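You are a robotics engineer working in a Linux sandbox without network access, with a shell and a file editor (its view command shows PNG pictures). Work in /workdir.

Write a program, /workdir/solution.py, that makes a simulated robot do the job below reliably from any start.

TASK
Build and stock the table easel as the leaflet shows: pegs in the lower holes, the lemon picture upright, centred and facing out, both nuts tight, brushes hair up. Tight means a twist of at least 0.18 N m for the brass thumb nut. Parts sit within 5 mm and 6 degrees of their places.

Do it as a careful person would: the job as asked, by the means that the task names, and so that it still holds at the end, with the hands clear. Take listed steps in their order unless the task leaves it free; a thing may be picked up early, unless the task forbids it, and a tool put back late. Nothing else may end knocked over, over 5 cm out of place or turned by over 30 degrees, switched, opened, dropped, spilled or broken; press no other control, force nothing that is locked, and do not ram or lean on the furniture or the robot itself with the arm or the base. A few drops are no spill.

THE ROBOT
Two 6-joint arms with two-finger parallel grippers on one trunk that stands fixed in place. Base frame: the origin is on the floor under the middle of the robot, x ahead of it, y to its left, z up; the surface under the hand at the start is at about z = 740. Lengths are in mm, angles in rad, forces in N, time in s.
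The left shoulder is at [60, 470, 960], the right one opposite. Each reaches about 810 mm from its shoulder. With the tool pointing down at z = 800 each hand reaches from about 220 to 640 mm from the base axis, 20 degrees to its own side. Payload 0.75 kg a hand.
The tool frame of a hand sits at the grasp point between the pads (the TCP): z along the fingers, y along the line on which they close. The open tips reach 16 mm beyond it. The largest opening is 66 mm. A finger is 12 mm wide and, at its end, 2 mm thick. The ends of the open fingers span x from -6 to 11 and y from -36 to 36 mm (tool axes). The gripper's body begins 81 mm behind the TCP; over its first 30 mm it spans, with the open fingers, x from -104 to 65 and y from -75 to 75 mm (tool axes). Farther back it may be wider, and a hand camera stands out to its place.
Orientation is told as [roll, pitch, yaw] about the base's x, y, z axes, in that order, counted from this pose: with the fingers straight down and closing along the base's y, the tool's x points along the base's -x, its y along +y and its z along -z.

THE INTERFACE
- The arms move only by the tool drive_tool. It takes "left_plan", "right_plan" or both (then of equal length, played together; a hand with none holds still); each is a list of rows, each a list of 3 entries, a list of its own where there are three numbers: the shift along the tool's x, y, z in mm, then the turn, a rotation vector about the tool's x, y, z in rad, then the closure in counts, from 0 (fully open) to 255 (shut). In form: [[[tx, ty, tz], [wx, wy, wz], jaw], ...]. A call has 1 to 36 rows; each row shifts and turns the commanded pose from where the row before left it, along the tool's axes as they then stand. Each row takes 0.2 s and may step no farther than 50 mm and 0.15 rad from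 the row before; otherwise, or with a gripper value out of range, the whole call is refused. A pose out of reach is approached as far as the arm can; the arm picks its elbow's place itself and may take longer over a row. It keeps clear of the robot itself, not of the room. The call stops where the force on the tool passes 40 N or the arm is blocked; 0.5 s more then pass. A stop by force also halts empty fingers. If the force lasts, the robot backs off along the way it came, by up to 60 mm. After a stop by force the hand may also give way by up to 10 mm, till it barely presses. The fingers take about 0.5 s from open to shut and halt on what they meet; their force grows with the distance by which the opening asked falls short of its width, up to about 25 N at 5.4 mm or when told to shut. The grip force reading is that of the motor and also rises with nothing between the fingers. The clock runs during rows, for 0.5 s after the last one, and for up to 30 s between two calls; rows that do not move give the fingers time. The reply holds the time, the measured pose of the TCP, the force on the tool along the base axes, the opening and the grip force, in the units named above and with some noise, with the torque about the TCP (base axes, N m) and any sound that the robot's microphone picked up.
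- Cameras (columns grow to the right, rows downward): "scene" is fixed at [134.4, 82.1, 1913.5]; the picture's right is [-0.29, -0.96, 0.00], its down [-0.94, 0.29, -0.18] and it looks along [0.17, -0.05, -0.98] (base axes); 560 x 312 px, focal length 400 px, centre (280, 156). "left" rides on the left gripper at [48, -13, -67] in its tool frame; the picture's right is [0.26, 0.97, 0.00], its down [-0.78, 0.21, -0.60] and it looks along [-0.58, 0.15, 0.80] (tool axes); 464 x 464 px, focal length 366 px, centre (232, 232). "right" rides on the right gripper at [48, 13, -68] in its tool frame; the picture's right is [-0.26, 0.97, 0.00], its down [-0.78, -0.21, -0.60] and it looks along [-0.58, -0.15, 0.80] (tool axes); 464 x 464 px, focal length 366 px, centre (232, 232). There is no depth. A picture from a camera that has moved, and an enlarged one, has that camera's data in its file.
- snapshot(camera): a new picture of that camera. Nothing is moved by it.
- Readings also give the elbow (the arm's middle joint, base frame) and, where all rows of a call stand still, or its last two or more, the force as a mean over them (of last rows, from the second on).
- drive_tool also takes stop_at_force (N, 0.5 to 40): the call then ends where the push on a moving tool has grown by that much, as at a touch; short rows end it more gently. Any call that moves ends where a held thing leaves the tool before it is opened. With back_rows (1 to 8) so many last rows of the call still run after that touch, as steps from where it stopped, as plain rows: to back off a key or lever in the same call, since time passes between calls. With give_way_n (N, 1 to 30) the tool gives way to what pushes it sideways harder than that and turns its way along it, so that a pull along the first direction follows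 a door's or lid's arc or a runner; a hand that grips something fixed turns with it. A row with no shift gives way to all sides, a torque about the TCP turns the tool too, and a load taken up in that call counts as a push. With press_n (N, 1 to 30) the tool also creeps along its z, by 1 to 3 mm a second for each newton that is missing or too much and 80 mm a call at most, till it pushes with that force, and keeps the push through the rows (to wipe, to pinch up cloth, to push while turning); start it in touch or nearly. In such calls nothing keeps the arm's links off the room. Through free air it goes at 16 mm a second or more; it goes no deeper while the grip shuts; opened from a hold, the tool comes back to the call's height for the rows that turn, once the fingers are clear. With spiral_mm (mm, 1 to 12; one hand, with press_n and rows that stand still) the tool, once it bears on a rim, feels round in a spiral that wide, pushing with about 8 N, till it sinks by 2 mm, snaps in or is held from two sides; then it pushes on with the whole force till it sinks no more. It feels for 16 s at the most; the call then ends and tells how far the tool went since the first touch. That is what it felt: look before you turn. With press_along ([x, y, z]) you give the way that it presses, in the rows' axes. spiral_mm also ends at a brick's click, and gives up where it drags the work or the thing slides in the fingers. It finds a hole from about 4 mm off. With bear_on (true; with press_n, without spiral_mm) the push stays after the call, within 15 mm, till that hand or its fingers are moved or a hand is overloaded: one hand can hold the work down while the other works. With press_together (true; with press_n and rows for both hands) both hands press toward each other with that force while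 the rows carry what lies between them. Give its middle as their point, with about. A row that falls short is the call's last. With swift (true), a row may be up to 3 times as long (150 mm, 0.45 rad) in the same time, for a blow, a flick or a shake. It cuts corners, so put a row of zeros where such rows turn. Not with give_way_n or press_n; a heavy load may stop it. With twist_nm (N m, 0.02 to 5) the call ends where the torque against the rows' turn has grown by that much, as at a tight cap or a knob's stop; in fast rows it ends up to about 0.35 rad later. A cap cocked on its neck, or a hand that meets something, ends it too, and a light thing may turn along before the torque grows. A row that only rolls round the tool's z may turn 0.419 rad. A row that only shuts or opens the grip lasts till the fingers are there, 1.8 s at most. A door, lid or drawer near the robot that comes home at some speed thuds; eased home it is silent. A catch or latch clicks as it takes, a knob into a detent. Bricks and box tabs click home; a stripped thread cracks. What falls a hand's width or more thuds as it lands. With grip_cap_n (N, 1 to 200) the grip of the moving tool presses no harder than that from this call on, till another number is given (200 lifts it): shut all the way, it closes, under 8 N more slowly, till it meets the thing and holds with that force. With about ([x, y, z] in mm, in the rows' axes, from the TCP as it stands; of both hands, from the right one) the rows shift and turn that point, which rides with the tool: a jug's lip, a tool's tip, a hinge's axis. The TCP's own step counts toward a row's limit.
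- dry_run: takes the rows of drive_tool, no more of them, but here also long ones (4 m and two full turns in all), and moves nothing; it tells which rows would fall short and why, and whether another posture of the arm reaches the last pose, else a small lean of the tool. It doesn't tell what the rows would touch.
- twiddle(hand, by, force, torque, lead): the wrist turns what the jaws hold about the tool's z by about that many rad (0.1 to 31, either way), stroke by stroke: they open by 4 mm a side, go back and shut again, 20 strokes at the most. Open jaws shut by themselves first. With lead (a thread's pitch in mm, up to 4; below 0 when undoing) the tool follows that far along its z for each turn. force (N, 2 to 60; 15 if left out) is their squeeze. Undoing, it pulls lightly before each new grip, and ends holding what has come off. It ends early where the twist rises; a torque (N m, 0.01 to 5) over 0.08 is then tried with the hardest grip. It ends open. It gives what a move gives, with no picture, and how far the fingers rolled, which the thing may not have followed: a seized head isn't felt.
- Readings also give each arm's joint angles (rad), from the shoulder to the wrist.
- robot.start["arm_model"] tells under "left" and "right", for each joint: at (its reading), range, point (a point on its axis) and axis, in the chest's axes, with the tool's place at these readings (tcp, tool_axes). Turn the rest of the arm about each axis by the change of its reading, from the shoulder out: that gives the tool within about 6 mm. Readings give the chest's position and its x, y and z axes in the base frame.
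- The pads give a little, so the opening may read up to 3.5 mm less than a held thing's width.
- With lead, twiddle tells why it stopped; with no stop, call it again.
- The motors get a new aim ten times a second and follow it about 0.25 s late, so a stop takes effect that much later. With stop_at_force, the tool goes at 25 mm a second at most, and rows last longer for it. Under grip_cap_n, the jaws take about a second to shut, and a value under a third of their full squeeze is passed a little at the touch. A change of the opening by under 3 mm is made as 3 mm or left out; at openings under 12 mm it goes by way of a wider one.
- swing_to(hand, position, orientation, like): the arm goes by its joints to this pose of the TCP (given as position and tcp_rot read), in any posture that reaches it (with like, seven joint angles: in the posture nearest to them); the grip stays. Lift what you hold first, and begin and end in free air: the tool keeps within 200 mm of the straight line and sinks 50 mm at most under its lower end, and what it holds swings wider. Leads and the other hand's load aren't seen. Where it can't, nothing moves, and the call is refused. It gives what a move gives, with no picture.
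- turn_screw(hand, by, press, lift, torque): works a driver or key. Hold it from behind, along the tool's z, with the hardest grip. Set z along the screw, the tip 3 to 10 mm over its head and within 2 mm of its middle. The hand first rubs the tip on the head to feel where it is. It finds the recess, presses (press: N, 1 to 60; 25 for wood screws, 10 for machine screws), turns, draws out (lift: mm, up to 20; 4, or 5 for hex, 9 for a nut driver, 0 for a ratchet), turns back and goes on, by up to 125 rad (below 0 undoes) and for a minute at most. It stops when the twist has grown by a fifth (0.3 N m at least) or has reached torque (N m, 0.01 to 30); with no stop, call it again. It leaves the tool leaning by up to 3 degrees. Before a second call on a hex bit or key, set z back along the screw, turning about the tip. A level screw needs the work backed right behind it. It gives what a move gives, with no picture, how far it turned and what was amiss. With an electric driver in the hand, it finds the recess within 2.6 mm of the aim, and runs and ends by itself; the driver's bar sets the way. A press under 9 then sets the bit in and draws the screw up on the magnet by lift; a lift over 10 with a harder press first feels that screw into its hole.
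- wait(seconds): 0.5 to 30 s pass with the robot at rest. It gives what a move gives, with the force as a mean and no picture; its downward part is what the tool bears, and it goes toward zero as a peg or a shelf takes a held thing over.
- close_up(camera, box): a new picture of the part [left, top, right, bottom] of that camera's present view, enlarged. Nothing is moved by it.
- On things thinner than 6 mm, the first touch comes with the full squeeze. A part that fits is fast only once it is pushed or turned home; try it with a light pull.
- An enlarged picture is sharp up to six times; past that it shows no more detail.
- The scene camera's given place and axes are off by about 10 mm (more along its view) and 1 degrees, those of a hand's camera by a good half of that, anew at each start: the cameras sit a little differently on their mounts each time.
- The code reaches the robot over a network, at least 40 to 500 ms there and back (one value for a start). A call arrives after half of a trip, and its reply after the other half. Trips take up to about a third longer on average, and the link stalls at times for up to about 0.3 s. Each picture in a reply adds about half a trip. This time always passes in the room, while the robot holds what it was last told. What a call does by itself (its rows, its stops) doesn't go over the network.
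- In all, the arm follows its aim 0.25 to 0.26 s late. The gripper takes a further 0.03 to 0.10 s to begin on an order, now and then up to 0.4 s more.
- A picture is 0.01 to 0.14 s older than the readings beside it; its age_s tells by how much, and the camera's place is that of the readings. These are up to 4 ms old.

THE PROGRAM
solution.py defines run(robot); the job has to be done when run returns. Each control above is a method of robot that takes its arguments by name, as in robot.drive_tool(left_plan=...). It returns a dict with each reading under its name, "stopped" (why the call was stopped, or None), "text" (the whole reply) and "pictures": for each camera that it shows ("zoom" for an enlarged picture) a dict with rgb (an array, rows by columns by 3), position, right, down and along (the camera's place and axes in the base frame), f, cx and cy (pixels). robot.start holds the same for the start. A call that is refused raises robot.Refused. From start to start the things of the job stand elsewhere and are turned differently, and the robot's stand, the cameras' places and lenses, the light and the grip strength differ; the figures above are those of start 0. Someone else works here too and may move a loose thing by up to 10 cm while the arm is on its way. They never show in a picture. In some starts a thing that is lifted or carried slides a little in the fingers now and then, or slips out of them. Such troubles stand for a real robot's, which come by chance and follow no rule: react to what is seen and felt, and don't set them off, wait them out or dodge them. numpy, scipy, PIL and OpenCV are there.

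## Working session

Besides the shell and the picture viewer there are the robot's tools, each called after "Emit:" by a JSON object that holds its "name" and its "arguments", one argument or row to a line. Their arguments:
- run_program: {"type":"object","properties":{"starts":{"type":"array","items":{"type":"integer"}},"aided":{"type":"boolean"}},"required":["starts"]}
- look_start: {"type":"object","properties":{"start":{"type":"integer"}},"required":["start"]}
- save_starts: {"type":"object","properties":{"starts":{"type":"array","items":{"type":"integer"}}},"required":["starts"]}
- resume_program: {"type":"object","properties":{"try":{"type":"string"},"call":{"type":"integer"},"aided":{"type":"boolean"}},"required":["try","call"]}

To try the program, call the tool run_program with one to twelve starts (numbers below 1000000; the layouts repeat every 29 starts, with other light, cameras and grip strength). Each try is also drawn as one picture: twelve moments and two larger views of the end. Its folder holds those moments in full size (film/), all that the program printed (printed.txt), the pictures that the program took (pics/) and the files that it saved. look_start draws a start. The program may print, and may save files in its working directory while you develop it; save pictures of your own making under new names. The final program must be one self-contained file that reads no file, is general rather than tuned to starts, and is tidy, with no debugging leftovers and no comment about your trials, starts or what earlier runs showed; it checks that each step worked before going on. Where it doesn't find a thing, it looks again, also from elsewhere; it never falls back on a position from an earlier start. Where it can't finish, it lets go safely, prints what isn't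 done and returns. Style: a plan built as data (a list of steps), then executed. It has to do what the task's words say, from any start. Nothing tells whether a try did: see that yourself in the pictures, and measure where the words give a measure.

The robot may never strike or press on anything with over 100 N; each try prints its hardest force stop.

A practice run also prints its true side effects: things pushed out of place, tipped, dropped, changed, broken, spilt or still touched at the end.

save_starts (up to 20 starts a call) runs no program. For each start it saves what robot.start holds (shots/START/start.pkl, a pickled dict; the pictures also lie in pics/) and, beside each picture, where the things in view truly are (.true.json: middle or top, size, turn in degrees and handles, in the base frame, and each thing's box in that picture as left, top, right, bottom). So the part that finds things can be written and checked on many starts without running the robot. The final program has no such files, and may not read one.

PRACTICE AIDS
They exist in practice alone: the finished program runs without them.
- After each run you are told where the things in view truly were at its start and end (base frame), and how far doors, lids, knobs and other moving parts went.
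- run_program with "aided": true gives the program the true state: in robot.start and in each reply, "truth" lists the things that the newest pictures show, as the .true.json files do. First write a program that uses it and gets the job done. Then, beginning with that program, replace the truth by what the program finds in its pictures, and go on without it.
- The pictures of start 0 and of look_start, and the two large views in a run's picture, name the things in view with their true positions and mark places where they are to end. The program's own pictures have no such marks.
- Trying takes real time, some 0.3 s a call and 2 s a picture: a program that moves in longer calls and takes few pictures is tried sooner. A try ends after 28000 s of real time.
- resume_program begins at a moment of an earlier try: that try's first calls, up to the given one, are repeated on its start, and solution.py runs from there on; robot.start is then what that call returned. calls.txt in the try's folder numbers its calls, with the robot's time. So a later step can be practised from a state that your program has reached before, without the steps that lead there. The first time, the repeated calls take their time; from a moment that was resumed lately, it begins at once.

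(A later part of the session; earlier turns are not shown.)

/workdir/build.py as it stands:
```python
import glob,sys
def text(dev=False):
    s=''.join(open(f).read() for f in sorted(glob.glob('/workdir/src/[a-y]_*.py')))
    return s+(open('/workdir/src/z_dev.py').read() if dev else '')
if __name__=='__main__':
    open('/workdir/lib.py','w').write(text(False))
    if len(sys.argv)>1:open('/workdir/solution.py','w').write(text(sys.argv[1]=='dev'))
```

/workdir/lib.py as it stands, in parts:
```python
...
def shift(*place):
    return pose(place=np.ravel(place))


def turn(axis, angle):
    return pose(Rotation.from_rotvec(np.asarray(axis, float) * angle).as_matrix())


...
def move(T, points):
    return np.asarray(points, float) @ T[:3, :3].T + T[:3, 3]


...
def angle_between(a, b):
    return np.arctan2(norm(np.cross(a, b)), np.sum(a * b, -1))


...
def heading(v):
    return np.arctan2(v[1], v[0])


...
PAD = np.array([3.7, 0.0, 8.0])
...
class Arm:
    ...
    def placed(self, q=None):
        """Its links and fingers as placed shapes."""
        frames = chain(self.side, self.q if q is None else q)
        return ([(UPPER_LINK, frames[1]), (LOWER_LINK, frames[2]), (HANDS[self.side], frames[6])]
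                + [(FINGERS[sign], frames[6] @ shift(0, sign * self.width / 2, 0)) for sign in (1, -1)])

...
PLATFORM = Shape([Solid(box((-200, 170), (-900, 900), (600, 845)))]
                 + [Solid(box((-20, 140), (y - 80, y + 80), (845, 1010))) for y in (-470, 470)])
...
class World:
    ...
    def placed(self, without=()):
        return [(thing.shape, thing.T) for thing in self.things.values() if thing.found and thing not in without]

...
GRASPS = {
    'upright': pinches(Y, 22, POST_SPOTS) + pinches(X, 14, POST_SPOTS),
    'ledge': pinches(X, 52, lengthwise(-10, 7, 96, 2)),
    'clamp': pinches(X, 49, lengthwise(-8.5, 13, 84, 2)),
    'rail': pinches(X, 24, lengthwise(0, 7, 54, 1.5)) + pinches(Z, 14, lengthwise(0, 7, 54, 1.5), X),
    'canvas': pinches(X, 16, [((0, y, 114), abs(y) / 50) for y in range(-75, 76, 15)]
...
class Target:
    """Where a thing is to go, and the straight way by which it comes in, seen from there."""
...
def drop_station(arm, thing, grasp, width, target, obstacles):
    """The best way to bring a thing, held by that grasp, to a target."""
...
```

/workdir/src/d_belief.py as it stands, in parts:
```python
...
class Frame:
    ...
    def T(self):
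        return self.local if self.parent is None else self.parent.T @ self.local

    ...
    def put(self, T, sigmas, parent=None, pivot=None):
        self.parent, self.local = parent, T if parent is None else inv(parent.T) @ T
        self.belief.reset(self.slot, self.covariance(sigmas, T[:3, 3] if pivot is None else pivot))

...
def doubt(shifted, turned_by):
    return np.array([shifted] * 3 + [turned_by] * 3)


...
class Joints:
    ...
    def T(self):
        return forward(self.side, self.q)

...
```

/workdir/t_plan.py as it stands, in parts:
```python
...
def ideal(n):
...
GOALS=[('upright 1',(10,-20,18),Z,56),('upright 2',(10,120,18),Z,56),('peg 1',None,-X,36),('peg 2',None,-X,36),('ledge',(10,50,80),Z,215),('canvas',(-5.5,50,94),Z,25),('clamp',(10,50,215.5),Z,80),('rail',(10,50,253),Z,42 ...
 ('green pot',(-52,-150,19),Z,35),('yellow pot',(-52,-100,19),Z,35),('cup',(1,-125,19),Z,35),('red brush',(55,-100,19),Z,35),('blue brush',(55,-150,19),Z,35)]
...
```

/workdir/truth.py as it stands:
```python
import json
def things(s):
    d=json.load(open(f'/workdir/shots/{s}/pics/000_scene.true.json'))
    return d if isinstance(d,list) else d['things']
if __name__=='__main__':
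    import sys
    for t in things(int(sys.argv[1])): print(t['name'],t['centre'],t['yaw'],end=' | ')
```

```bash
cd /workdir; cat src/g_find.py
```

```text
# ---------------------------------------------------------------- finding things

TABLE_HUES = np.array([-0.1, 0.21])
COMPASS = np.array([np.cos(np.arange(16) * np.pi / 8), np.sin(np.arange(16) * np.pi / 8)])
LEAST_IN_SIGHT = {'base': 0.5, 'leaflet': 0.3, 'canvas': 0.6, 'rack': 0.6}
CONVINCING = {'ledge': 0.72, 'upright': 0.77, 'rail': 0.72, 'clamp': 0.72, 'canvas': 0.62}
STANDS = {'canvas': 'holder', 'red brush': 'rack', 'blue brush': 'rack'}


def likeness(picture):
    """How much each pixel looks like each colour, taking the table's green as the measure."""
    rgb = cv2.GaussianBlur(picture.rgb, (0, 0), 0.7)
    tones, glare = tone(rgb), np.clip((rgb.max(-1) - np.float32(215)) / 30, 0, 1)[..., None]
    few, table = tones[::4, ::4].reshape(-1, 3), np.r_[2.8, TABLE_HUES]
    for width in (0.12, 0.08, 0.05):
        green = few[(norm(few[:, 1:] - table[1:]) < width) & (few[:, 0] > 2.3)]
        table = np.median(green, 0) if len(green) > 60 else table
    apart = []
    for mean, spread in zip(TONES, TONE_SPREADS):
        off = (tones - np.float32(table) - mean) / spread
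        paled = np.where(off * np.sign(mean) * (-1, 1, 1) < 0, 1 - 0.6 * glare, 1) if mean[0] >= 0 else 1
        apart.append(np.square(off * paled).sum(-1))
    like = 1 / (1 + np.square(np.stack(apart, -1) / 7))
    like[..., :1] *= 1 - glare
    like[..., 1:] *= 1 - like[..., :1]
    return like


class Sight:
    """A picture sorted into colours, with the depth and paint of the known things that it shows."""

    def __init__(self, world, picture):
        self.world, self.picture, self.like = world, picture, likeness(picture)

    def widen_table(self):
        """Takes the green that shows into the table's known extent."""
        v, u = np.nonzero(cv2.erode(self.like[..., 0], np.ones((9, 9)))[::4, ::4] > 0.5)
        C = self.picture.camera.T
        rays = self.picture.rays(4.0 * np.c_[u, v]) @ C[:3, :3].T
        rays = rays[rays[:, 2] < -0.45]
        if len(rays) > 300:
            low, high = np.percentile(C[:2, 3] + rays[:, :2] * (TABLE_Z - C[2, 3]) / rays[:, 2:], (0.5, 99.5), axis=0)
            self.world.table = np.array([np.minimum(low, self.world.table[0]), np.maximum(high, self.world.table[1])])

    def leave_out(self, thing):
        with_it = [other for other in self.world.things.values() if other is thing or other.parent is thing]
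        self.C, self.others = self.picture.camera.T, self.world.backdrop(with_it)
        grid = np.moveaxis(np.mgrid[:self.picture.size[1] + 1:3, :self.picture.size[0] + 1:3][::-1], 0, -1)
        self.rays = self.picture.rays(grid.reshape(-1, 2)) @ self.C[:3, :3].T
        depth, self.paint = (a.reshape(grid.shape[:2]) for a in cast(self.C[:3, 3], self.rays, self.others)[:2])
        self.depth = np.where(self.paint > 0, depth, 1e6)
        return self

    def colours(self, pixels, distance, paints):
        """At some pixels: the likeness to some paints, to what is known to be there, and whether that hides them."""
        u, v = np.moveaxis(np.clip(np.rint(pixels), 0, self.picture.size - 1).astype(int), -1, 0)
        known, depth = self.paint[(v + 1) // 3, (u + 1) // 3], self.depth[(v + 1) // 3, (u + 1) // 3]
        hidden = ~self.picture.holds(pixels) | (depth < distance - 3) | (known == paints)
        return self.like[v, u, paints], np.maximum(self.like[v, u, 0], self.like[v, u, known]), hidden

    def shows(self, shape, T):
        """The shares of a placed shape that are in sight, and that are in sight and look like the bare table."""
        seen = move(inv(self.C) @ T, shape.middle + 0.9 * (shape.skin(shape.radius / 5) - shape.middle))
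        pixels = self.picture.pixels(seen)
        hidden = self.colours(pixels, norm(seen), -1)[2]
        return (~hidden).mean(), (~hidden * self.colours(pixels, norm(seen), 0)[0]).mean()

    def seeds(self, colour, height):
        """Where things of a colour, with their middles at that height, may be."""
        like = np.zeros(self.paint.shape)
        some = cv2.dilate(self.like[..., PAINTS[colour]], np.ones((5, 5)))[::3, ::3]
        like[:some.shape[0], :some.shape[1]] = some
        rays = self.rays[((like > 0.3) & (self.paint != PAINTS[colour])).ravel() & (self.rays[:, 2] < -0.15)]
        return (self.C[:3, 3] + rays * (height - self.C[2, 3]) / rays[:, 2:])[:, :2]


class Template:
    """A shape that rests on the table. A place of it is an x, a y and a heading."""

    def __init__(self, shape, up, lift=0.0):
        T = swing(up, Z) @ shift(-shape.middle)
        self.shape, self.rest = shape, shift(0, 0, TABLE_Z + lift - move(T, shape.points)[:, 2].min()) @ T
        self.middle, self.round = move(self.rest, shape.middle), not shape.symmetry and up[2] != 0
        solids = [solid for solid in shape.solids if solid.colour != 'table']
        skins = [solid.middle + 0.85 * (solid.skin(shape.radius / 12) - solid.middle) for solid in solids]
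        paints = np.repeat([PAINTS[solid.colour] for solid in solids], [len(skin) for skin in skins])
        paints[::2][paints[::2] == PAINTS['white']] = PAINTS['print']
        some = np.random.default_rng(0).permutation(len(paints))[:60]
        self.inside, self.paints = move(self.rest, np.vstack(skins)[some]), paints[some]
        directions = np.vstack([DRAWS[:40, :3], box(*[(-1, 1)] * 3)])
        self.corners = move(self.rest, shape.points[np.unique((shape.points @ directions.T).argmax(0))])

    def pose(self, place):
        return shift(place[0], place[1], 0) @ turn(Z, place[2]) @ self.rest

    def scores(self, sight, places):
        """How well, from 0 to 1, its colours show within its silhouette at each place and not around it."""
        views = hinge(2, places[:, 2])
        views[:, :2, 3] = places[:, :2]
        views = inv(sight.C) @ views
        inside, corners = (points @ views[:, :3, :3].transpose(0, 2, 1) + views[:, None, :3, 3]
                           for points in (self.inside, self.corners))
        like, _, hidden = sight.colours(sight.picture.pixels(inside), norm(inside), self.paints)
        filled = np.where(hidden, 0.3, like).mean(1) * np.clip(3 * (~hidden).mean(1), 0, 1)
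        distance, corners = norm(corners).min(1)[:, None], sight.picture.pixels(corners)
        margin = 1.5 + (2.5 + self.shape.radius / 60) * sight.picture.focal / distance[..., None]
        rim = np.take_along_axis(corners, (corners @ COMPASS).argmax(1)[..., None], 1) + margin * COMPASS.T
        sides = np.roll(rim, -1, 1) - rim
        rim = np.concatenate([rim + share * sides for share in (0.15, 0.5, 0.85)], 1)
        like, usual, hidden = sight.colours(rim, distance, PAINTS[self.shape.colour])
        clear = np.where(hidden, 0.6, np.maximum(usual, 0.6 * (1 - like)))
        worst = clear.reshape(len(places), 3, -1).mean(1).min(1)
        return filled * np.average(clear, 1, np.tile(np.sqrt(norm(sides)), 3)) * (0.4 + 0.6 * np.minimum(worst / 0.6, 1))

    def refine(self, sight, places):
        """The best place near each of some places, and its score."""
        length = np.ptp(self.corners[:, :2], axis=0).max()
        for width in (1, 0.7, 0.5, 0.3, 0.2, 0.1):
            jitter = sight.world.random.normal(0, width, (len(places), 70, 3)) * (3 + length / 16, 3 + length / 16, 0.12)
            jitter[:, 0] = 0
            tried = places[:, None] + jitter * (1, 1, not self.round)
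            scores = self.scores(sight, tried.reshape(-1, 3)).reshape(len(places), -1)
            places = tried[range(len(places)), scores.argmax(1)]
        return places, scores.max(1)

    def guesses(self, sight, seeds):
        """The best few places, well apart, near some seeds; with their scores."""
        if not len(seeds):
            return []
        random, draws = sight.world.random, min(len(seeds) * (6 if self.round else 120), 9000)
        places = np.c_[random.choice(seeds, draws) + random.normal(0, 2, (draws, 2)), random.uniform(-np.pi, np.pi, draws)]
        places, scores = self.refine(sight, places[self.apart(places, self.scores(sight, places), 14)])
        return [(scores[k], self, places[k]) for k in self.apart(places, scores, 4)]

    def apart(self, places, scores, count):
        kept, left = [], scores.copy()
        while len(kept) < count and left.max() >= 0:
            kept.append(left.argmax())
            left[norm(places[:, :2] - places[kept[-1], :2]) < min(np.ptp(self.corners, axis=0).min() + 8, 40)] = -1
        return kept


def templates(thing):
    """The ways that a thing may rest: as it was laid out or, once it has been handled, on any side."""
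    if not thing.handled:
        shape = CANVAS_IN_HOLDER if thing.kind == 'canvas' else thing.shape
        return [Template(shape, X if thing.kind == 'upright' else Z, 4 * thing.kind.endswith('brush'))]
    ups = [Z, X, -Z, Y, -X, -Y][:{0: 3, 2: 4, 1: 6}[thing.shape.symmetry]]
    return [Template(thing.shape, up) for up in ups if np.ptp(thing.shape.points @ up) < 60]


def vacant(world, thing, places):
    """Whether a thing may stand at each of some places: on the table and not within another thing."""
    points = np.c_[places[:, :2], np.full(len(places), TABLE_Z + 5)]
    free = ((places[:, :2] > world.table[0] - 15) & (places[:, :2] < world.table[1] + 15)).all(1)
    for shape, T in world.placed([thing]):
        if shape is not SHAPES.get(STANDS.get(thing.kind)):
            free &= np.min([solid.distance(move(inv(T), points)) for solid in shape.solids], 0) > 3
    return free


def narrow_doubt(shape, T):
    """How far off a pose may be that was found by colours alone."""
    A, size = adjoint(shift(shape.middle)), shape.high - shape.low
    up, loose = np.abs(T[2, :3]), 2.5 if shape.colour == 'white' else 1
    return A @ np.diag(np.square(np.r_[3 + (1 - up) * (size / 22 + loose), 0.02 + 0.02 * loose * up])) @ A.T


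def examine(sight, thing, template, place):
    """The way round, if there is a clear one, in which a guess fits the picture's edges."""
    ways, places = [], np.array([place, place + (0, 0, np.pi)][:1 if template.round else 2])
    if thing.kind in ('canvas', 'leaflet') and not thing.handled:
        places = places[np.cos(places[:, 2]) > 0]
    for place, score in zip(*template.refine(sight, places)):
        T = template.pose(place)
        if score < 0.2 or sight.shows(thing.shape, T)[0] < LEAST_IN_SIGHT.get(thing.kind, 0.8):
            continue
        found = fit(sight.picture, sight.C, template.shape, T, sight.others, narrow_doubt(thing.shape, T))
        if DEBUG and found and found.quality > .4: print('   ', thing.name, '%.2f' % score, '%.2f/%d' % (found.quality, found.count), np.round(move(T, thing.shape.middle)).astype(int))
        if found and found.count >= 30 and found.quality * score ** 0.5 > 0.38:
            turned_by = Rotation.from_matrix((found.T @ inv(template.rest))[:3, :3]).as_euler('xyz')[2]
            ways.append((found.quality, score, template, [*move(found.T, template.shape.middle)[:2], turned_by]))
    ways.sort(key=lambda way: -way[0])
    undecided = len(ways) > 1 and thing.kind not in ('rail', 'rack') and ways[0][0] < ways[1][0] + 0.08
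    return [way for way in ways[:1] if way[0] > CONVINCING.get(thing.kind, 0.55) and not undecided]


def find(sight, thing):
    """Looks in a picture for a thing on the table, by its colours and then by its edges."""
    world, guesses = sight.world, []
    sight.leave_out(thing)
    for template in templates(thing):
        seeds = sight.seeds(thing.shape.colour, template.middle[2])
        guesses += template.guesses(sight, seeds[vacant(world, thing, seeds)])
    verdicts = [verdict for score, template, place in sorted(guesses, key=lambda guess: -guess[0])[:4]
                if score > 0.2 and vacant(world, thing, place[None])[0]
                for verdict in examine(sight, thing, template, place)]
    if not verdicts:
        return False
    *_, template, place = max(verdicts, key=lambda verdict: verdict[0] * verdict[1] ** 0.5)
    T, tilt = template.pose(place), 0.03 if thing.handled or thing.kind in STANDS else 0.003
    thing.put(T, [40, 40, 2 if thing.handled else 0.2, tilt, tilt, 0.003 if template.round else 0.1],
              pivot=[*place[:2], TABLE_Z])
    if template.shape is CANVAS_IN_HOLDER:
        world['holder'].put(T @ shift(0, 0, -HOLDER_FLOOR), flat_doubt(1.5, 0.01), thing)
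    if not world.measure(sight.picture, thing, narrow_doubt(thing.shape, T) / 9):
        thing.local = None
    return thing.found


def scan(arm):
    """Takes a picture, measures what is known, and looks for what has been moved or not yet been found."""
    world, picture = arm.world, arm.world.shoot(arm.camera)
    sight = Sight(world, picture)
    sight.widen_table()
    seen = {thing: world.track(picture, thing) for thing in world.things.values() if thing.found}
    arm.views += bool(seen.get(world['base']))
    for thing in world.things.values() if arm.views >= 3 else [world['base']]:
        if thing.kind == 'holder' or thing.found and (thing.parent or seen.get(thing, None) is None):
            continue
        if thing.found:
            if seen[thing] and thing.quality > CONVINCING.get(thing.kind, 0):
                continue
            in_sight, bare = sight.leave_out(thing).shows(thing.shape, thing.T)
            if DEBUG and in_sight > .5: print('  missed', thing.name, '%.2f %.2f %.2f' % (thing.quality, in_sight, bare))
            if in_sight < 0.5 or bare < 0.12 and (in_sight < 0.8 or not thing.shape.symmetry):
                continue
        if find(sight, thing):
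            seen[thing] = True
            if DEBUG: print('  found', thing.name)
        elif thing.found and bare > 0.5 * in_sight:
            thing.local = None
    return seen


def viewpoints(arm, point, distances, slants, count=1500):
    """Random postures from which an arm's camera looks at a point, so far off and so far from the vertical."""
    random = arm.world.random
    slant, bearing = random.uniform(*slants, count), random.uniform(-np.pi, np.pi, count)
    C = hinge(2, bearing) @ hinge(1, np.pi - slant) @ hinge(2, random.uniform(-np.pi, np.pi, count))
    C[:, :3, 3] = point - C[:, :3, 2] * random.uniform(*distances, (count, 1))
    postures = inverse(arm.side, C @ inv(arm.camera.local))
    return postures[slack(postures) > 0.12]


def reach_any(arm, postures, margin=25.0):
    """Takes an arm to the first of some postures that is clear and can be got to."""
    obstacles, tries = arm.world.obstacles(arm), 0
    for q in postures[:60]:
        if tries < 3 and arm_clearance(arm, q[None], obstacles, laden=True)[0] >= margin:
            try:
                legs = route(arm, q)
            except Trouble:
                tries += 1
                continue
            drive(arm, legs)
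            return True
    return False


def scan_from(arm, point, distances=(380, 520), slants=(0, 0.8)):
    postures = viewpoints(arm, np.r_[point[:2], TABLE_Z + 20], distances, slants)
    postures[:4] = postures[np.argsort(np.abs(postures[:4] - arm.q).max(1))]
    return scan(arm) if reach_any(arm, postures) else {}


def nearer_arm(world, point):
    arm = world.arms[int(point[1] < 0)]
    park(world.other(arm))
    return arm


def sweep(world, wanted, around):
    """Looks at the table from many places, outward from a point, until the wanted things are found."""
    for spacing in (190, 150, 120):
        spots = np.array([(x, y) for x in np.arange(330, 780, spacing) for y in np.arange(-700, 800, spacing)], float)
        spots = np.vstack([around[:2], spots + world.random.uniform(-25, 25, spots.shape)])
        for spot in spots[np.argsort(norm(spots - around[:2]))]:
            if all(thing.found for thing in wanted):
                return
            if not world['base'].found or ((spot > world.table[0] + 30) & (spot < world.table[1] - 30)).all():
                scan_from(nearer_arm(world, spot), spot)
    missing = [thing.name for thing in wanted if not thing.found]
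    if missing:
        raise Trouble('not found: ' + ', '.join(missing))


def survey(world):
    """Finds the base, learns each arm's errors from views of it, and finds everything else."""
    base = world['base']
    for arm in world.arms:
        arm.anchor()
    sweep(world, [base], np.array([500.0, 60.0]))
    for arm in world.arms:
        park(world.other(arm))
        for _ in range(14):
            if arm.views < 6:
                scan_from(arm, base.middle + (0, 20 * arm.side * arm.views, 0), (330, 480), (0, 1))
        if arm.views < 4:
            raise Trouble(f'the {arm.name} camera does not see the base')
    for arm in world.arms[::-1]:
        for spot in ((-80, 380), (120, 380), (-120, 150)):
            if not all(thing.found for thing in world.things.values()):
                park(world.other(arm))
                scan_from(arm, base.T[:2, 3] + np.multiply(spot, (1, arm.side)))
    sweep(world, list(world.things.values()), base.middle)
    world.surveyed, base.play = True, (flat_doubt(6, 0.03), np.zeros(3))
DEBUG = False
```

```bash
cd /workdir; cat src/h_grasp.py src/z_dev.py t_plan.py
```

```text
# ---------------------------------------------------------------- choosing grasps

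@dataclass
class Grasps:
    """Tool poses in a thing's frame, with the width that each takes and a cost."""
    T: np.ndarray
    width: np.ndarray
    cost: np.ndarray

    def __add__(self, more):
        return Grasps(*(np.concatenate(pair) for pair in zip(vars(self).values(), vars(more).values())))


def pinches(closing, width, spots, ahead=-Z, angles=range(0, 360, 10)):
    """Grasps that close along an axis at some points, given with costs, and come from a fan of directions."""
    tools, costs = [], []
    for (point, cost), angle, sign in itertools.product(spots, angles, (1, -1)):
        along = move(turn(closing, np.radians(angle)), ahead)
        axes = np.c_[np.cross(sign * closing, along), sign * closing, along]
        tools.append(pose(axes, point - axes @ PAD))
        costs.append(cost)
    return Grasps(np.array(tools), np.full(len(costs), float(width)), np.array(costs, float))


def lengthwise(x, z, farthest, weight):
    return [((x, y, z), weight * abs(y) / 50) for y in np.linspace(-farthest, farthest, 13)]


POST_SPOTS = [((0, 0, z), abs(z - 120) / 50) for z in range(90, 220, 20)]
GRASPS = {
    'upright': pinches(Y, 22, POST_SPOTS) + pinches(X, 14, POST_SPOTS),
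    'ledge': pinches(X, 52, lengthwise(-10, 7, 96, 2)),
    'clamp': pinches(X, 49, lengthwise(-8.5, 13, 84, 2)),
    'rail': pinches(X, 24, lengthwise(0, 7, 54, 1.5)) + pinches(Z, 14, lengthwise(0, 7, 54, 1.5), X),
    'canvas': pinches(X, 16, [((0, y, 114), abs(y) / 50) for y in range(-75, 76, 15)]
                      + [((0, y, z), 2) for y in (-78, 78) for z in (55, 70, 85, 100)]),
    'peg': pinches(Y, 14, [((0, 0, 34), 0)], angles=range(0, 121, 10)),
    'nut': pinches(Y, 25.5, [((0, 0, 10.5), 0)], angles=range(0, 91, 6)),
    'cup': pinches(Y, 49.5, [((0, 0, 43), 0)], angles=range(0, 81, 10)),
    **{f'{colour} pot': pinches(Y, 31.5, [((0, 0, 32), 0)], angles=range(0, 81, 10)) for colour in ('yellow', 'green')},
    **{f'{colour} brush': pinches(Y, 11.4, [((0, 0, 80), 0)], angles=range(20, 121, 10)) for colour in ('red', 'blue')}}
HOVER, RETREAT = 70.0, 50.0


def symmetries(shape):
    count = shape.symmetry or 24
    return hinge(2, np.arange(count) * 2 * np.pi / count)


def ways_out(arm, tools, direction, distance, back):
    """Postures on two straight ways out of each tool pose, backward and along a direction, and their strain."""
    shares = np.linspace(0, 1, 4 + int(distance / 50))[:, None]
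    poses = np.repeat(tools[..., None, :, :], 3 + len(shares), -3)
    poses[..., :3, :3, 3] -= np.array([[1], [0.6], [0.25]]) * back * tools[..., None, :3, 2]
    poses[..., 3:, :3, 3] += shares * distance * direction
    postures = inverse(arm.side, poses)
    room = slack(postures).min(-1)
    fine = (room > 0.02) & (np.abs(np.diff(postures, axis=-2)).max((-1, -2)) < 0.7)
    return postures, np.where(fine, 3 * np.square(np.maximum(1 - room / 0.35, 0)), np.inf)


def roomiest(arm, postures, width, obstacles, itself):
    """The opening that leaves most room on the way to or from a grasp, and the cost of that little room."""
    floor, best = TABLE_Z - 5, (np.inf, None)
    laden = arm_clearance(arm, postures[3:], obstacles, width, floor=floor).min()
    for opening in np.unique(np.minimum(width + np.array([7, 12, 18, 28]), WIDEST)) if laden > 1 else ():
        room = min(laden, arm_clearance(arm, postures[:4], obstacles + [itself], opening, floor=floor).min())
        cost = np.square(max(7 - room, 0)) / 8 - opening / 100 if room > 1 else np.inf
        if cost > best[0] or cost == np.inf:
            break
        best = cost, opening
    return best


@dataclass
class Station:
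    """Where a tool takes or leaves a thing, and how wide it opens there."""
    cost: float
    tool: np.ndarray
    opening: float


@dataclass
class Target:
    """Where a thing is to go, and the straight way by which it comes in, seen from there."""
    T: np.ndarray
    out: np.ndarray
    distance: float


def drop_station(arm, thing, grasp, width, target, obstacles):
    """The best way to bring a thing, held by that grasp, to a target."""
    tools = target.T @ symmetries(thing.shape) @ grasp
    postures, strain = ways_out(arm, tools, target.out, target.distance, RETREAT)
    stations = [Station(np.inf, None, 0)]
    for k in np.argsort(strain)[:8]:
        if strain[k] - 0.6 < min(station.cost for station in stations):
            cost, opening = roomiest(arm, postures[k], width, obstacles, (thing.shape, target.T))
            stations.append(Station(cost + strain[k], tools[k], opening))
    return min(stations, key=lambda station: station.cost)


def off_the_table(tools):
    """The tool poses, raised where the fingers would touch the table; and by how much."""
    lowest = (np.vstack([FINGER_TIP, FINGER_ROOT])[:, ::2] @ tools[:, 2, :3:2].T).min(0) + tools[:, 2, 3]
    rise, tools = np.maximum(TABLE_Z + 2 - lowest, 0), tools.copy()
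    tools[:, 2, 3] += rise
    return tools, rise


@dataclass
class Carry:
    """One arm's way of taking a thing to a target."""
    cost: float
    arm: Arm = None
    width: float = 0.0
    pick: Station = None
    target: Target = None


def plan_carry(arm, thing, start, target, lift=35.0, effort=150):
    """The best grasp with which an arm can take a thing from a pose to a target."""
    grasps, turns, best = GRASPS[thing.kind], symmetries(thing.shape), Carry(np.inf)
    tools, rise = off_the_table((start @ turns[:, None] @ grasps.T).reshape(-1, 4, 4))
    widths, costs = np.tile(grasps.width, len(turns)), np.tile(grasps.cost, len(turns)) + np.square(rise / 4)
    some = np.flatnonzero((rise < 6.5) & (np.abs(tools[:, 2, 1]) < 0.2) & (tools[:, 2, 2] < 0.3))
    postures, strain = ways_out(arm, tools[some], Z, lift, HOVER)
    some, postures, strain = (a[strain < np.inf] for a in (some, postures, strain))
    costs, held = costs[some] + strain, inv(start) @ tools[some]
    ahead = ways_out(arm, target.T @ turns @ held[:, None], target.out, target.distance, RETREAT)[1].min(1)
    obstacles = arm.world.placed([thing]) + [(PLATFORM, np.eye(4))]
    for k in np.argsort(costs + ahead)[:effort]:
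        if costs[k] + ahead[k] - 0.7 >= best.cost:
            break
        cost, opening = roomiest(arm, postures[k], widths[some[k]], obstacles, (thing.shape, start))
        pick = Station(cost + costs[k], tools[some[k]], opening)
        if pick.cost + ahead[k] - 0.4 < best.cost:
            cost = pick.cost + drop_station(arm, thing, held[k], widths[some[k]], target, obstacles).cost
            best = min(best, Carry(cost, arm, widths[some[k]], pick, target), key=lambda carry: carry.cost)
    return best


def cheapest(carries):
    return min(carries, key=lambda carry: carry.cost)


def free_places(world, thing, count):
    """Random poses in which a thing could rest on the table between the arms, well clear of the others."""
    rest = Template(thing.shape, X if thing.kind == 'upright' else Z)
    middle, spots = world['base'].T[:2, 3], world.random.uniform(-1, 1, (40 * count, 3)) * (170, 330, np.pi)
    poses = np.array([rest.pose(spot + (middle[0] - 90, middle[1] / 2, 0)) for spot in spots])
    skins = SKINS[thing.kind] @ poses[:, :3, :3].transpose(0, 2, 1) + poses[:, None, :3, 3]
    room = clearance(skins, np.zeros(skins.shape[1]), world.placed([thing]), 0)
    on_table = ((skins[..., :2] > world.table[0] + 25) & (skins[..., :2] < world.table[1] - 25)).all((1, 2))
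    return poses[on_table & (room > 24)][:count]


def plan_fetch(world, thing, target):
    """The first carry that brings a thing toward a target: straight there, or to a place on the table."""
    best = cheapest(plan_carry(arm, thing, thing.T, target) for arm in world.arms)
    total, relay = best.cost, 4.0
    if total > relay + 1:
        onward = [(cheapest(plan_carry(arm, thing, T, target, effort=40) for arm in world.arms).cost, T)
                  for T in free_places(world, thing, 24 if thing.shape.symmetry == 0 else 60)]
        for cost, T in sorted(onward, key=lambda pair: pair[0]):
            if cost + relay < total:
                first = cheapest(plan_carry(arm, thing, thing.T, Target(T, Z, 30), effort=40) for arm in world.arms)
                if cost + relay + first.cost < total:
                    best, total = first, cost + relay + first.cost
    if total == np.inf:
        raise Trouble(f'no grasp was found for the {thing.name}')
    return best


import pickle,time
KIND={'easel base':'base','easel upright':'upright','ledge peg':'peg','canvas ledge':'ledge','small lemon canvas':'canvas','canvas clamp':'clamp','easel head rail':'rail','teal water cup':'cup','little yellow pot':'yellow pot','little green pot':'green pot','short red brush':'red brush','short blue brush':'blue brush','brass thumb nut':'nut','peg holder':'rack','canvas holder':'holder','leaflet':'leaflet'}
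np.set_printoptions(precision=1,suppress=True,linewidth=200)
def run(robot):
    global DEBUG,print
    import builtins;log=open('log.txt','w')
    print=lambda *a:builtins.print(*a,file=log,flush=True)
    DEBUG=True
    w=World(robot);t=time.time();n=[0];shoot=w.shoot
    def sh(*a):
        n[0]+=1;print('pic',n[0],a[0].name);return shoot(*a)
    w.shoot=sh;call=w.call;spent={}
    def cl(c,**k):
        t0=time.time();r=call(c,**k);e=spent.setdefault(c,[0,0,0]);e[0]+=1;e[1]+=time.time()-t0;e[2]+=len(k.get('left_plan',k.get('right_plan',[])));return r
    w.call=cl
    try:survey(w)
    except Trouble as e:print('TROUBLE',e)
    print=builtins.print
    print(spent,time.process_time())
    print(n,round(time.time()-t),w.table.ravel(),[np.degrees(a.joints.errors[0]) for a in w.arms])
    print(' | '.join(f'{t.name} {t.middle} {np.degrees(heading(t.T[:,2 if t.kind=="upright" else 0]))-90:.0f}' for t in w.things.values() if t.found))
import sys,time,pickle,lib
from lib import *
from truth import things
from t_find import KIND
np.set_printoptions(precision=2,suppress=True,linewidth=220)
BASE={0:(464,50),1:(514,100),2:(514,100),3:(514,100),4:(514,100),7:(514,50),8:(514,0),9:(514,150),10:(514,150),14:(514,150),11:(564,50),12:(464,-50),15:(614,50),16:(514,200),5:(564,150),6:(564,150)}
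def ideal(n):
    class R: start=pickle.load(open(f'/workdir/shots/{n}/start.pkl','rb'))
    w=World(R);w.surveyed=True;tr=things(n)
    try:tr=tr+[t for t in pickle.load(open(f'/workdir/runs/013_start{n}/pan.pkl','rb'))['truth'] if not any(norm(np.subtract(t['centre'],u['centre']))<3 for u in tr)]
    except FileNotFoundError:pass
    b=[t['centre'][:2] for t in tr if t['name']=='easel base'];b=b[0] if b else BASE[n]
    for a in w.arms:a.joints.moved(Arm.PARKED)
    w['base'].put(shift(*b,740),flat_doubt(.5,.003));w.table=np.array([(b[0]-275,b[1]-620),(b[0]+380,b[1]+610)],float)
    w['leaflet'].put(shift(b[0]+195,b[1]+280,740),flat_doubt(.5,.003))
    for t in tr:
        k=KIND.get(t['name']);th=[x for x in w.things.values() if x.kind==k and not x.found]
        if not th:continue
        th=th[0];T=shift(t['centre'])@turn(Z,np.radians(t['yaw']+90))@(turn(Y,np.pi/2) if k=='upright' else np.eye(4))@shift(-th.shape.middle)
        th.put(T,flat_doubt(.5,.008),pivot=t['centre'])
    if not w['rack'].found and w['red brush'].found and w['blue brush'].found:
        r,u=w['red brush'].T[:3,3],w['blue brush'].T[:3,3];w['rack'].put(shift(u+(u-r)/2-4*Z)@turn(Z,heading(r-u)+np.pi/2),flat_doubt(.5,.003))
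    if w['canvas'].found:w['holder'].put(w['canvas'].T@shift(0,0,-6),flat_doubt(.5,.008))
    return w
GOALS=[('upright 1',(10,-20,18),Z,56),('upright 2',(10,120,18),Z,56),('peg 1',None,-X,36),('peg 2',None,-X,36),('ledge',(10,50,80),Z,215),('canvas',(-5.5,50,94),Z,25),('clamp',(10,50,215.5),Z,80),('rail',(10,50,253),Z,42),('nut 1',(10,-20,279),Z,15),('nut 2',(10,120,279),Z,15),
 ('green pot',(-52,-150,19),Z,35),('yellow pot',(-52,-100,19),Z,35),('cup',(1,-125,19),Z,35),('red brush',(55,-100,19),Z,35),('blue brush',(55,-150,19),Z,35)]
if __name__=='__main__':
  for n in map(int,sys.argv[1:]):
    w=ideal(n);out=[];t0=time.time()
    for name,g,o,d in GOALS:
        th=w[name];T=w['base'].T@(shift(g) if g else shift(19,-20 if name=='peg 1' else 120,73)@turn(Y,-np.pi/2));tg=Target(T,o,d);s=''
        try:
            while th.found and len(s)<20:
                c=plan_fetch(w,th,tg);s+=f'{c.arm.name[0].upper()}{c.cost:.1f}/{np.degrees(angle_between(c.pick.tool[:3,2],-Z)):.0f}'
                if c.target is tg:break
                th.put(c.target.T,doubt(1,.01));s+='>'
        except Trouble:s+='FAIL'
        out.append(name[:3]+' '+s);th.put(T,doubt(1,.01))
    print(n,w['base'].T[:2,3],*out,round(time.time()-t0),sep='|',flush=True)
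```

```bash
cd /workdir; ls start0/pics runs; cat truth.py mont.py; python3 -c "
from truth import things
for t in things(0): print(t)
"; cat runs/015_start*/printed.txt | head -30
```

```text
runs:
002_start1
003_start1
004_start0
005_start0
006_start0
006_start1
006_start4
007_start0
007_start1
007_start4
008_start0
008_start1
008_start4
009_start0
010_start1
011_start1
012_start1
013_start11
013_start12
013_start14
013_start15
013_start16
013_start2
013_start3
013_start9
014_start3
015_start11
015_start16
015_start2
015_start9

start0/pics:
000_left.json
000_left.png
000_right.json
000_right.png
000_scene.json
000_scene.png
import json
def things(s):
    d=json.load(open(f'/workdir/shots/{s}/pics/000_scene.true.json'))
    return d if isinstance(d,list) else d['things']
if __name__=='__main__':
    import sys
    for t in things(int(sys.argv[1])): print(t['name'],t['centre'],t['yaw'],end=' | ')
import sys,glob,cv2,numpy as np
def mont(files,cols=6,size=260,out='/workdir/v/a.png'):
    ims=[]
    for f in files:
        im=cv2.imread(f) if isinstance(f,str) else np.ascontiguousarray(f[...,::-1])
        im=cv2.resize(im,(size,size*im.shape[0]//im.shape[1]),interpolation=cv2.INTER_AREA)
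        if isinstance(f,str):cv2.putText(im,f.split('/')[-1][:-4],(3,14),0,.45,(0,255,255),1)
        ims.append(im)
    h=max(i.shape[0] for i in ims);ims=[np.pad(i,((0,h-i.shape[0]),(0,0),(0,0))) for i in ims]
    ims+=[ims[0]*0]*(-len(ims)%cols)
    cv2.imwrite(out,np.vstack([np.hstack(ims[i:i+cols]) for i in range(0,len(ims),cols)]))
if __name__=='__main__':
    fs=[f for f in sorted(glob.glob(f'/workdir/runs/{sys.argv[1]}*/pics/*.png')) if '/000_' not in f]
    mont(eval('fs['+sys.argv[2]+']') if ':' in sys.argv[2] else [fs[int(k)] for k in sys.argv[2].split(',')],*map(int,sys.argv[3:]))
{'name': 'easel upright', 'centre': [400.0, 275.0, 747.0], 'size': [22.0, 14.0, 261.0], 'yaw': -90.0, 'tilt': 90, 'foot_top_z': [740.0, 754.0], 'box': [178, 115, 200, 181]}
{'name': 'ledge peg', 'centre': [596.0, -169.0, 763.0], 'size': [14.0, 14.0, 46.0], 'yaw': 23.0, 'tilt': 0, 'foot_top_z': [740.0, 786.0], 'box': [312, 47, 317, 56]}
{'name': 'easel upright', 'centre': [408.0, 334.0, 747.0], 'size': [22.0, 14.0, 261.0], 'yaw': -88.0, 'tilt': 90, 'foot_top_z': [740.0, 754.0], 'box': [157, 118, 185, 194]}
{'name': 'ledge peg', 'centre': [471.0, -458.0, 763.0], 'size': [14.0, 14.0, 46.0], 'yaw': -23.0, 'tilt': 0, 'foot_top_z': [740.0, 786.0]}
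{'name': 'canvas ledge', 'centre': [369.0, 493.0, 750.0], 'size': [210.0, 52.0, 21.0], 'yaw': 29.0, 'tilt': 0, 'foot_top_z': [740.0, 761.0], 'box': [90, 156, 151, 218]}
{'name': 'small lemon canvas', 'centre': [517.0, -252.0, 811.0], 'size': [180.0, 16.0, 130.0], 'yaw': -82.0, 'tilt': 0, 'foot_top_z': [746.0, 876.0], 'box': [320, 37, 386, 84]}
{'name': 'canvas clamp', 'centre': [360.0, -188.0, 750.0], 'size': [190.0, 49.0, 20.0], 'yaw': 2.0, 'tilt': 0, 'foot_top_z': [740.0, 760.0], 'box': [325, 91, 364, 156]}
{'name': 'easel head rail', 'centre': [394.0, 390.0, 747.0], 'size': [184.0, 24.0, 14.0], 'yaw': 0.0, 'tilt': 0, 'foot_top_z': [740.0, 754.0], 'box': [142, 138, 165, 198]}
{'name': 'teal water cup', 'centre': [292.0, -23.0, 768.0], 'size': [51.0, 50.0, 56.0], 'yaw': 88.0, 'tilt': 0, 'foot_top_z': [740.0, 796.0], 'box': [290, 150, 308, 169]}
{'name': 'little yellow pot', 'centre': [317.0, 138.0, 760.0], 'size': [32.0, 32.0, 40.0], 'yaw': 114.0, 'tilt': 0, 'foot_top_z': [740.0, 780.0], 'box': [237, 162, 249, 174]}
{'name': 'little green pot', 'centre': [300.0, -276.0, 760.0], 'size': [32.0, 32.0, 40.0], 'yaw': 164.0, 'tilt': 0, 'foot_top_z': [740.0, 780.0], 'box': [373, 126, 387, 139]}
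{'name': 'short red brush', 'centre': [420.0, -382.0, 819.0], 'size': [12.0, 12.0, 150.0], 'yaw': -79.0, 'tilt': 0, 'foot_top_z': [744.0, 894.0], 'box': [398, 68, 415, 87]}
{'name': 'short blue brush', 'centre': [412.0, -342.0, 819.0], 'size': [12.0, 12.0, 150.0], 'yaw': -79.0, 'tilt': 0, 'foot_top_z': [744.0, 894.0], 'box': [387, 75, 402, 93]}
{'name': 'brass thumb nut', 'centre': [249.0, 67.0, 748.0], 'size': [26.0, 26.0, 16.0], 'yaw': -99.0, 'tilt': 0, 'foot_top_z': [740.0, 756.0], 'box': [269, 179, 278, 189]}
{'name': 'brass thumb nut', 'centre': [299.0, -487.0, 748.0], 'size': [26.0, 26.0, 16.0], 'yaw': -147.0, 'tilt': 0, 'foot_top_z': [740.0, 756.0], 'box': [440, 109, 451, 118]}
{'name': 'easel base', 'centre': [464.0, 50.0, 767.0], 'size': [350.0, 150.0, 55.0], 'yaw': -90.0, 'tilt': 0, 'foot_top_z': [740.0, 794.0], 'box': [195, 72, 322, 154]}
{'swing_to': [2, 1.207784652709961, 0], 'drive_tool': [70, 264.3761365413666, 1736], 'snapshot': [40, 43.968756675720215, 0]} 62.515389658
[40] 377 [ 278.9 -566.1  932.4  664.5] [array([-2.4, -0.1,  0.1,  6.1,  0.8, -0.2]), array([ 0.2, -0. ,  0.4, -0.3, -1. ,  3.2])]
base [562.6  49.1 767.5] -90 | leaflet [764.8 363.4 873.7] -83 | canvas [ 744.3 -158.3  809.8] -115 | holder [ 744.1 -158.5  750.7] -115 | rack [ 533.3 -298.5  751.9] -81 | ledge [443.8 475.7 750.5] -198 | upright 1 [493.8 339.8 746.6] -93 | upright 2 [482.6 278.3 746.7] -85 | rail [490.2 389.1 746.6] -180 | clamp [390.9  99.  749.8] -124 | cup [ 591.  -440.9  768.2] 50 | yellow pot [ 388.8 -152.2  760.1] -220 | green pot [ 448.6 -200.2  760.2] -68 | red brush [ 543.2 -357.6  819.4] -141 | blue brush [ 536.7 -318.1  819.3] 9 | nut 1 [ 360.  -220.8  747.7] -222 | nut 2 [ 444.9 -318.6  747.5] 23 | peg 1 [ 393.9 -512.3  762.9] -72 | peg 2 [ 454.3 -107.7  762.9] 79
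{'swing_to': [2, 1.3461322784423828, 0], 'drive_tool': [181, 557.3390121459961, 4261], 'snapshot': [106, 91.39626026153564, 0]} 114.88694433
[106] 772 [ 240.  -415.2  932.2  814.8] [array([ 0.4, -0.4,  0.6, -1.2, -2.7,  3.1]), array([-1.1, -0.5,  0.7,  3.3, -2.9,  3.2])]
base [520.9 200.5 767.8] -90 | leaflet [713.9 475.7 874.7] -90 | rack [ 436.9 -185.6  752.2] -269 | ledge [409.7 685.5 749.8] -90 | upright 1 [456.3 417.6 746.3] -87 | upright 2 [437.6 473.3 746.4] 89 | rail [467.5 545.7 746.3] -2 | clamp [366.8 -45.  749.5] -8 | cup [ 313.6 -155.5  768.3] 55 | yellow pot [ 634.6 -299.7  760.3] -242 | green pot [329.7 136.9 759.3] -239 | red brush [ 438.4 -245.6  819.3] -6 | blue brush [ 437.5 -205.7  819.4] -7 | nut 1 [641.6  66.  746.9] -82 | nut 2 [ 351.9 -259.4  747.5] -254 | peg 1 [639.5 205.5 763.8] -258 | peg 2 [531.8 -73.2 763. ] -188
{'swing_to': [2, 1.260303020477295, 0], 'drive_tool': [206, 629.1721866130829, 4936], 'snapshot': [107, 98.09778165817261, 0]} 107.583623893
[107] 841 [ 238.7 -524.9  943.9  713.5] [array([ 0.7,  0.1, -0.2, -1.7, -0.1,  2.8]), array([-1.2, -0. , -0.2,  2.6,  1.6,  1. ])]
base [513.2  99.2 767.9] -90 | leaflet [764.4 373.  874.3] -84 | rack [ 462.8 -264.5  752. ] 86 | ledge [454.7 450.5 749.8] 7 | upright 1 [429.1 321.9 746.3] -86 | upright 2 [434.2 373.7 746.3] -89 | rail [548.6 597.1 746.3] -159 | clamp [ 382.5 -131.4  749.5] -3 | cup [ 301.4 -241.3  768.2] -126 | yellow pot [295.5   2.5 759.7] -210 | green pot [ 375.5 -229.   759.9] -126 | red brush [ 458.2 -324.3  819.6] -150 | blue brush [ 461.2 -284.4  819.4] 15 | nut 1 [ 715.9 -288.9  748. ] -69 | nut 2 [ 548.3 -270.1  747.7] -60 | peg 1 [ 364.7 -395.   762.8] -157 | peg 2 [ 500. -403.  763.] -202
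{'swing_to': [2, 1.3658177852630615, 0], 'drive_tool': [34, 132.86079573631287, 822], 'snapshot': [22, 23.869566917419434, 0]} 47.405057321
[22] 211 [ 249.  -458.6  882.9  762. ] [array([-0.1, -0.1,  0.3, -0.1, -0.6, -2.1]), array([-1.6, -0.5,  0.8,  4.7, -1.3, -1.9])]
base [514.3 151.  767.4] -90 | leaflet [712.  437.8 873.8] -92 | canvas [ 641.6 -193.9  811. ] -79 | holder [ 641.8 -194.   752. ] -79 | rack [ 476.3 -232.9  752. ] -264 | ledge [384.4 648.1 750.3] -216 | upright 1 [460.2 365.2 746.4] -93 | upright 2 [476.9 421.  746.4] -90 | rail [404.  491.3 746.5] -185 | clamp [371.1 -93.2 749.7] 7 | cup [ 384.8 -328.6  768. ] -54 | yellow pot [ 608.7 -312.4  759.8] -191 | green pot [ 336.4 -179.3  759.9] 36 | red brush [ 482.5 -292.7  819.4] -162 | blue brush [ 478.4 -252.9  819.5] -82 | nut 1 [569.7 -55.  747.5] -239 | nut 2 [ 327.6 -273.8  747.7] -105 | peg 1 [283.8  90.8 763. ] -202 | peg 2 [497.1 -72.6 762.9] 0
```

View /workdir/start0/pics/000_scene.png

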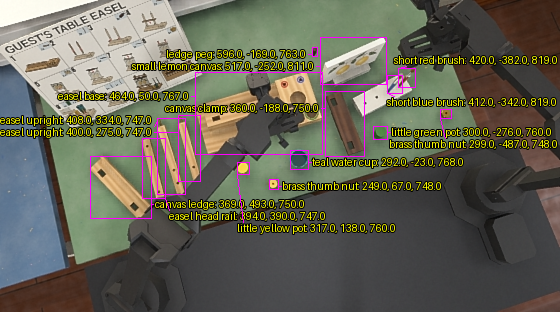

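```bash
cd /workdir; export OMP_NUM_THREADS=1; python3 build.py; cat > t_goal.py <<'EOF'
import sys
from t_plan import *
def upto(n,name):
    w=ideal(n)
    for nm,g,o,d in GOALS:
        th=w[nm];T=w['base'].T@(shift(g) if g else shift(19,-20 if nm=='peg 1' else 120,73)@turn(Y,-np.pi/2))
        if nm==name:return w,th,Target(T,o,d)
        th.put(T,doubt(1,.01))
if __name__=='__main__':
  name=sys.argv[1]
  for n in map(int,sys.argv[2:]):
    w,th,tg=upto(n,name);G=GRASPS[th.kind];obs=w.placed([th])+[(PLATFORM,np.eye(4))]
    print(n,w['base'].T[:2,3],th.middle)
    for arm in w.arms:
        res=[]
        for g,wd,c in zip(G.T,G.width,G.cost):
            if (tg.T@g)[2,2]>0.1:continue
            s=drop_station(arm,th,g,wd,tg,obs)
            if s.cost<np.inf:res.append((s.cost+c,s.cost,move(g,PAD),np.degrees(angle_between(s.tool[:3,2],-Z)),np.degrees(heading(s.tool[:3,2])),s.tool[2,0],s.opening))
        res.sort(key=lambda r:r[0]);print(arm.name,len(res))
        for r in res[:7]:print('   %.1f %.1f'%r[:2],r[2],'tilt %.0f head %.0f xz %.1f open %.0f'%r[3:])
EOF
python3 t_goal.py ledge 0 1 11 12 15 16
```

```text
0 [464.  50.] [369. 493. 750.]
left 25
   3.2 1.9 [-10.  32.   7.] tilt 70 head -90 xz -0.9 open 66
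   3.2 -0.7 [-10.  96.   7.] tilt 70 head -90 xz -0.9 open 66
   3.2 -0.7 [-10.  96.   7.] tilt 60 head -90 xz -0.9 open 66
   3.2 -0.7 [-10.  96.   7.] tilt 60 head -90 xz 0.9 open 66
   3.2 -0.7 [-10.  96.   7.] tilt 50 head -90 xz -0.8 open 66
   3.2 -0.7 [-10.  96.   7.] tilt 50 head -90 xz 0.8 open 66
   3.2 -0.7 [-10.  96.   7.] tilt 40 head -90 xz 0.6 open 66
right 11
   3.2 -0.7 [-10. -96.   7.] tilt 50 head 90 xz -0.8 open 66
   3.2 -0.6 [-10. -96.   7.] tilt 60 head 90 xz -0.9 open 66
   3.4 -0.4 [-10. -96.   7.] tilt 50 head 90 xz 0.8 open 66
   3.5 -0.4 [-10. -96.   7.] tilt 40 head 90 xz 0.6 open 66
   4.2 1.6 [-10. -64.   7.] tilt 60 head 90 xz -0.9 open 66
   4.3 0.4 [-10. -96.   7.] tilt 60 head 90 xz 0.9 open 66
   4.7 1.5 [-10. -80.   7.] tilt 40 head 90 xz 0.6 open 66
1 [514. 100.] [402. 607. 750.]
left 25
   3.2 1.9 [-10.  32.   7.] tilt 70 head -90 xz -0.9 open 66
   3.2 -0.7 [-10.  96.   7.] tilt 70 head -90 xz -0.9 open 66
   3.2 -0.7 [-10.  96.   7.] tilt 60 head -90 xz -0.9 open 66
   3.2 -0.7 [-10.  96.   7.] tilt 60 head -90 xz 0.9 open 66
   3.2 -0.7 [-10.  96.   7.] tilt 50 head -90 xz -0.8 open 66
   3.2 -0.7 [-10.  96.   7.] tilt 50 head -90 xz 0.8 open 66
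   3.2 -0.7 [-10.  96.   7.] tilt 40 head -90 xz 0.6 open 66
right 3
   5.8 2.0 [-10. -96.   7.] tilt 70 head 90 xz -0.9 open 66
   6.3 2.4 [-10. -96.   7.] tilt 60 head 90 xz -0.9 open 66
   9.4 5.6 [-10. -96.   7.] tilt 60 head 90 xz 0.9 open 66
11 [564.  50.] [448. 477. 750.]
left 24
   3.2 -0.7 [-10.  96.   7.] tilt 40 head -90 xz 0.6 open 66
   3.2 -0.6 [-10.  96.   7.] tilt 50 head -90 xz -0.8 open 66
   3.2 -0.6 [-10.  96.   7.] tilt 50 head -90 xz 0.8 open 66
   3.3 -0.5 [-10.  96.   7.] tilt 60 head -90 xz -0.9 open 66
   3.4 -0.5 [-10.  96.   7.] tilt 60 head -90 xz 0.9 open 66
   3.6 -0.2 [-10.  96.   7.] tilt 70 head -90 xz -0.9 open 66
   3.7 -0.1 [-10.  96.   7.] tilt 70 head -90 xz 0.9 open 66
right 0
12 [464. -50.] [438. 421. 750.]
left 25
   3.2 -0.7 [-10.  96.   7.] tilt 70 head -90 xz -0.9 open 66
   3.2 -0.7 [-10.  96.   7.] tilt 70 head -90 xz 0.9 open 66
   3.2 -0.7 [-10.  96.   7.] tilt 60 head -90 xz -0.9 open 66
   3.2 -0.7 [-10.  96.   7.] tilt 60 head -90 xz 0.9 open 66
   3.2 -0.7 [-10.  96.   7.] tilt 50 head -90 xz -0.8 open 66
   3.2 -0.7 [-10.  96.   7.] tilt 50 head -90 xz 0.8 open 66
   3.2 -0.7 [-10.  96.   7.] tilt 40 head -90 xz 0.6 open 66
right 16
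   3.2 -0.7 [-10. -96.   7.] tilt 40 head 90 xz 0.6 open 66
   3.2 -0.7 [-10. -96.   7.] tilt 50 head 90 xz 0.8 open 66
   3.2 -0.7 [-10. -96.   7.] tilt 50 head 90 xz -0.8 open 66
   3.2 -0.7 [-10. -96.   7.] tilt 60 head 90 xz 0.9 open 66
   3.2 -0.7 [-10. -96.   7.] tilt 60 head 90 xz -0.9 open 66
   3.2 1.9 [-10. -32.   7.] tilt 70 head 90 xz -0.9 open 66
   3.3 -0.6 [-10. -96.   7.] tilt 70 head 90 xz -0.9 open 66
15 [614.  50.] [565. 524. 750.]
left 6
   4.7 0.8 [-10.  96.   7.] tilt 60 head -90 xz -0.9 open 66
   4.8 0.9 [-10.  96.   7.] tilt 60 head -90 xz 0.9 open 66
   5.4 1.6 [-10.  96.   7.] tilt 70 head -90 xz -0.9 open 66
   5.9 3.3 [-10.  64.   7.] tilt 60 head -90 xz -0.9 open 66
   6.3 4.4 [-10.  48.   7.] tilt 60 head -90 xz 0.9 open 66
   7.1 4.6 [-10.  64.   7.] tilt 70 head -90 xz -0.9 open 66
right 0
16 [514. 200.] [403. 685. 750.]
left 25
   3.2 1.9 [-10.  32.   7.] tilt 70 head -90 xz -0.9 open 66
   3.2 -0.6 [-10.  96.   7.] tilt 40 head -90 xz 0.6 open 66
   3.2 -0.6 [-10.  96.   7.] tilt 50 head -90 xz 0.8 open 66
   3.2 -0.6 [-10.  96.   7.] tilt 50 head -90 xz -0.8 open 66
   3.3 -0.6 [-10.  96.   7.] tilt 60 head -90 xz 0.9 open 66
   3.3 -0.6 [-10.  96.   7.] tilt 60 head -90 xz -0.9 open 66
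   3.4 -0.4 [-10.  96.   7.] tilt 70 head -90 xz 0.9 open 66
right 0
```

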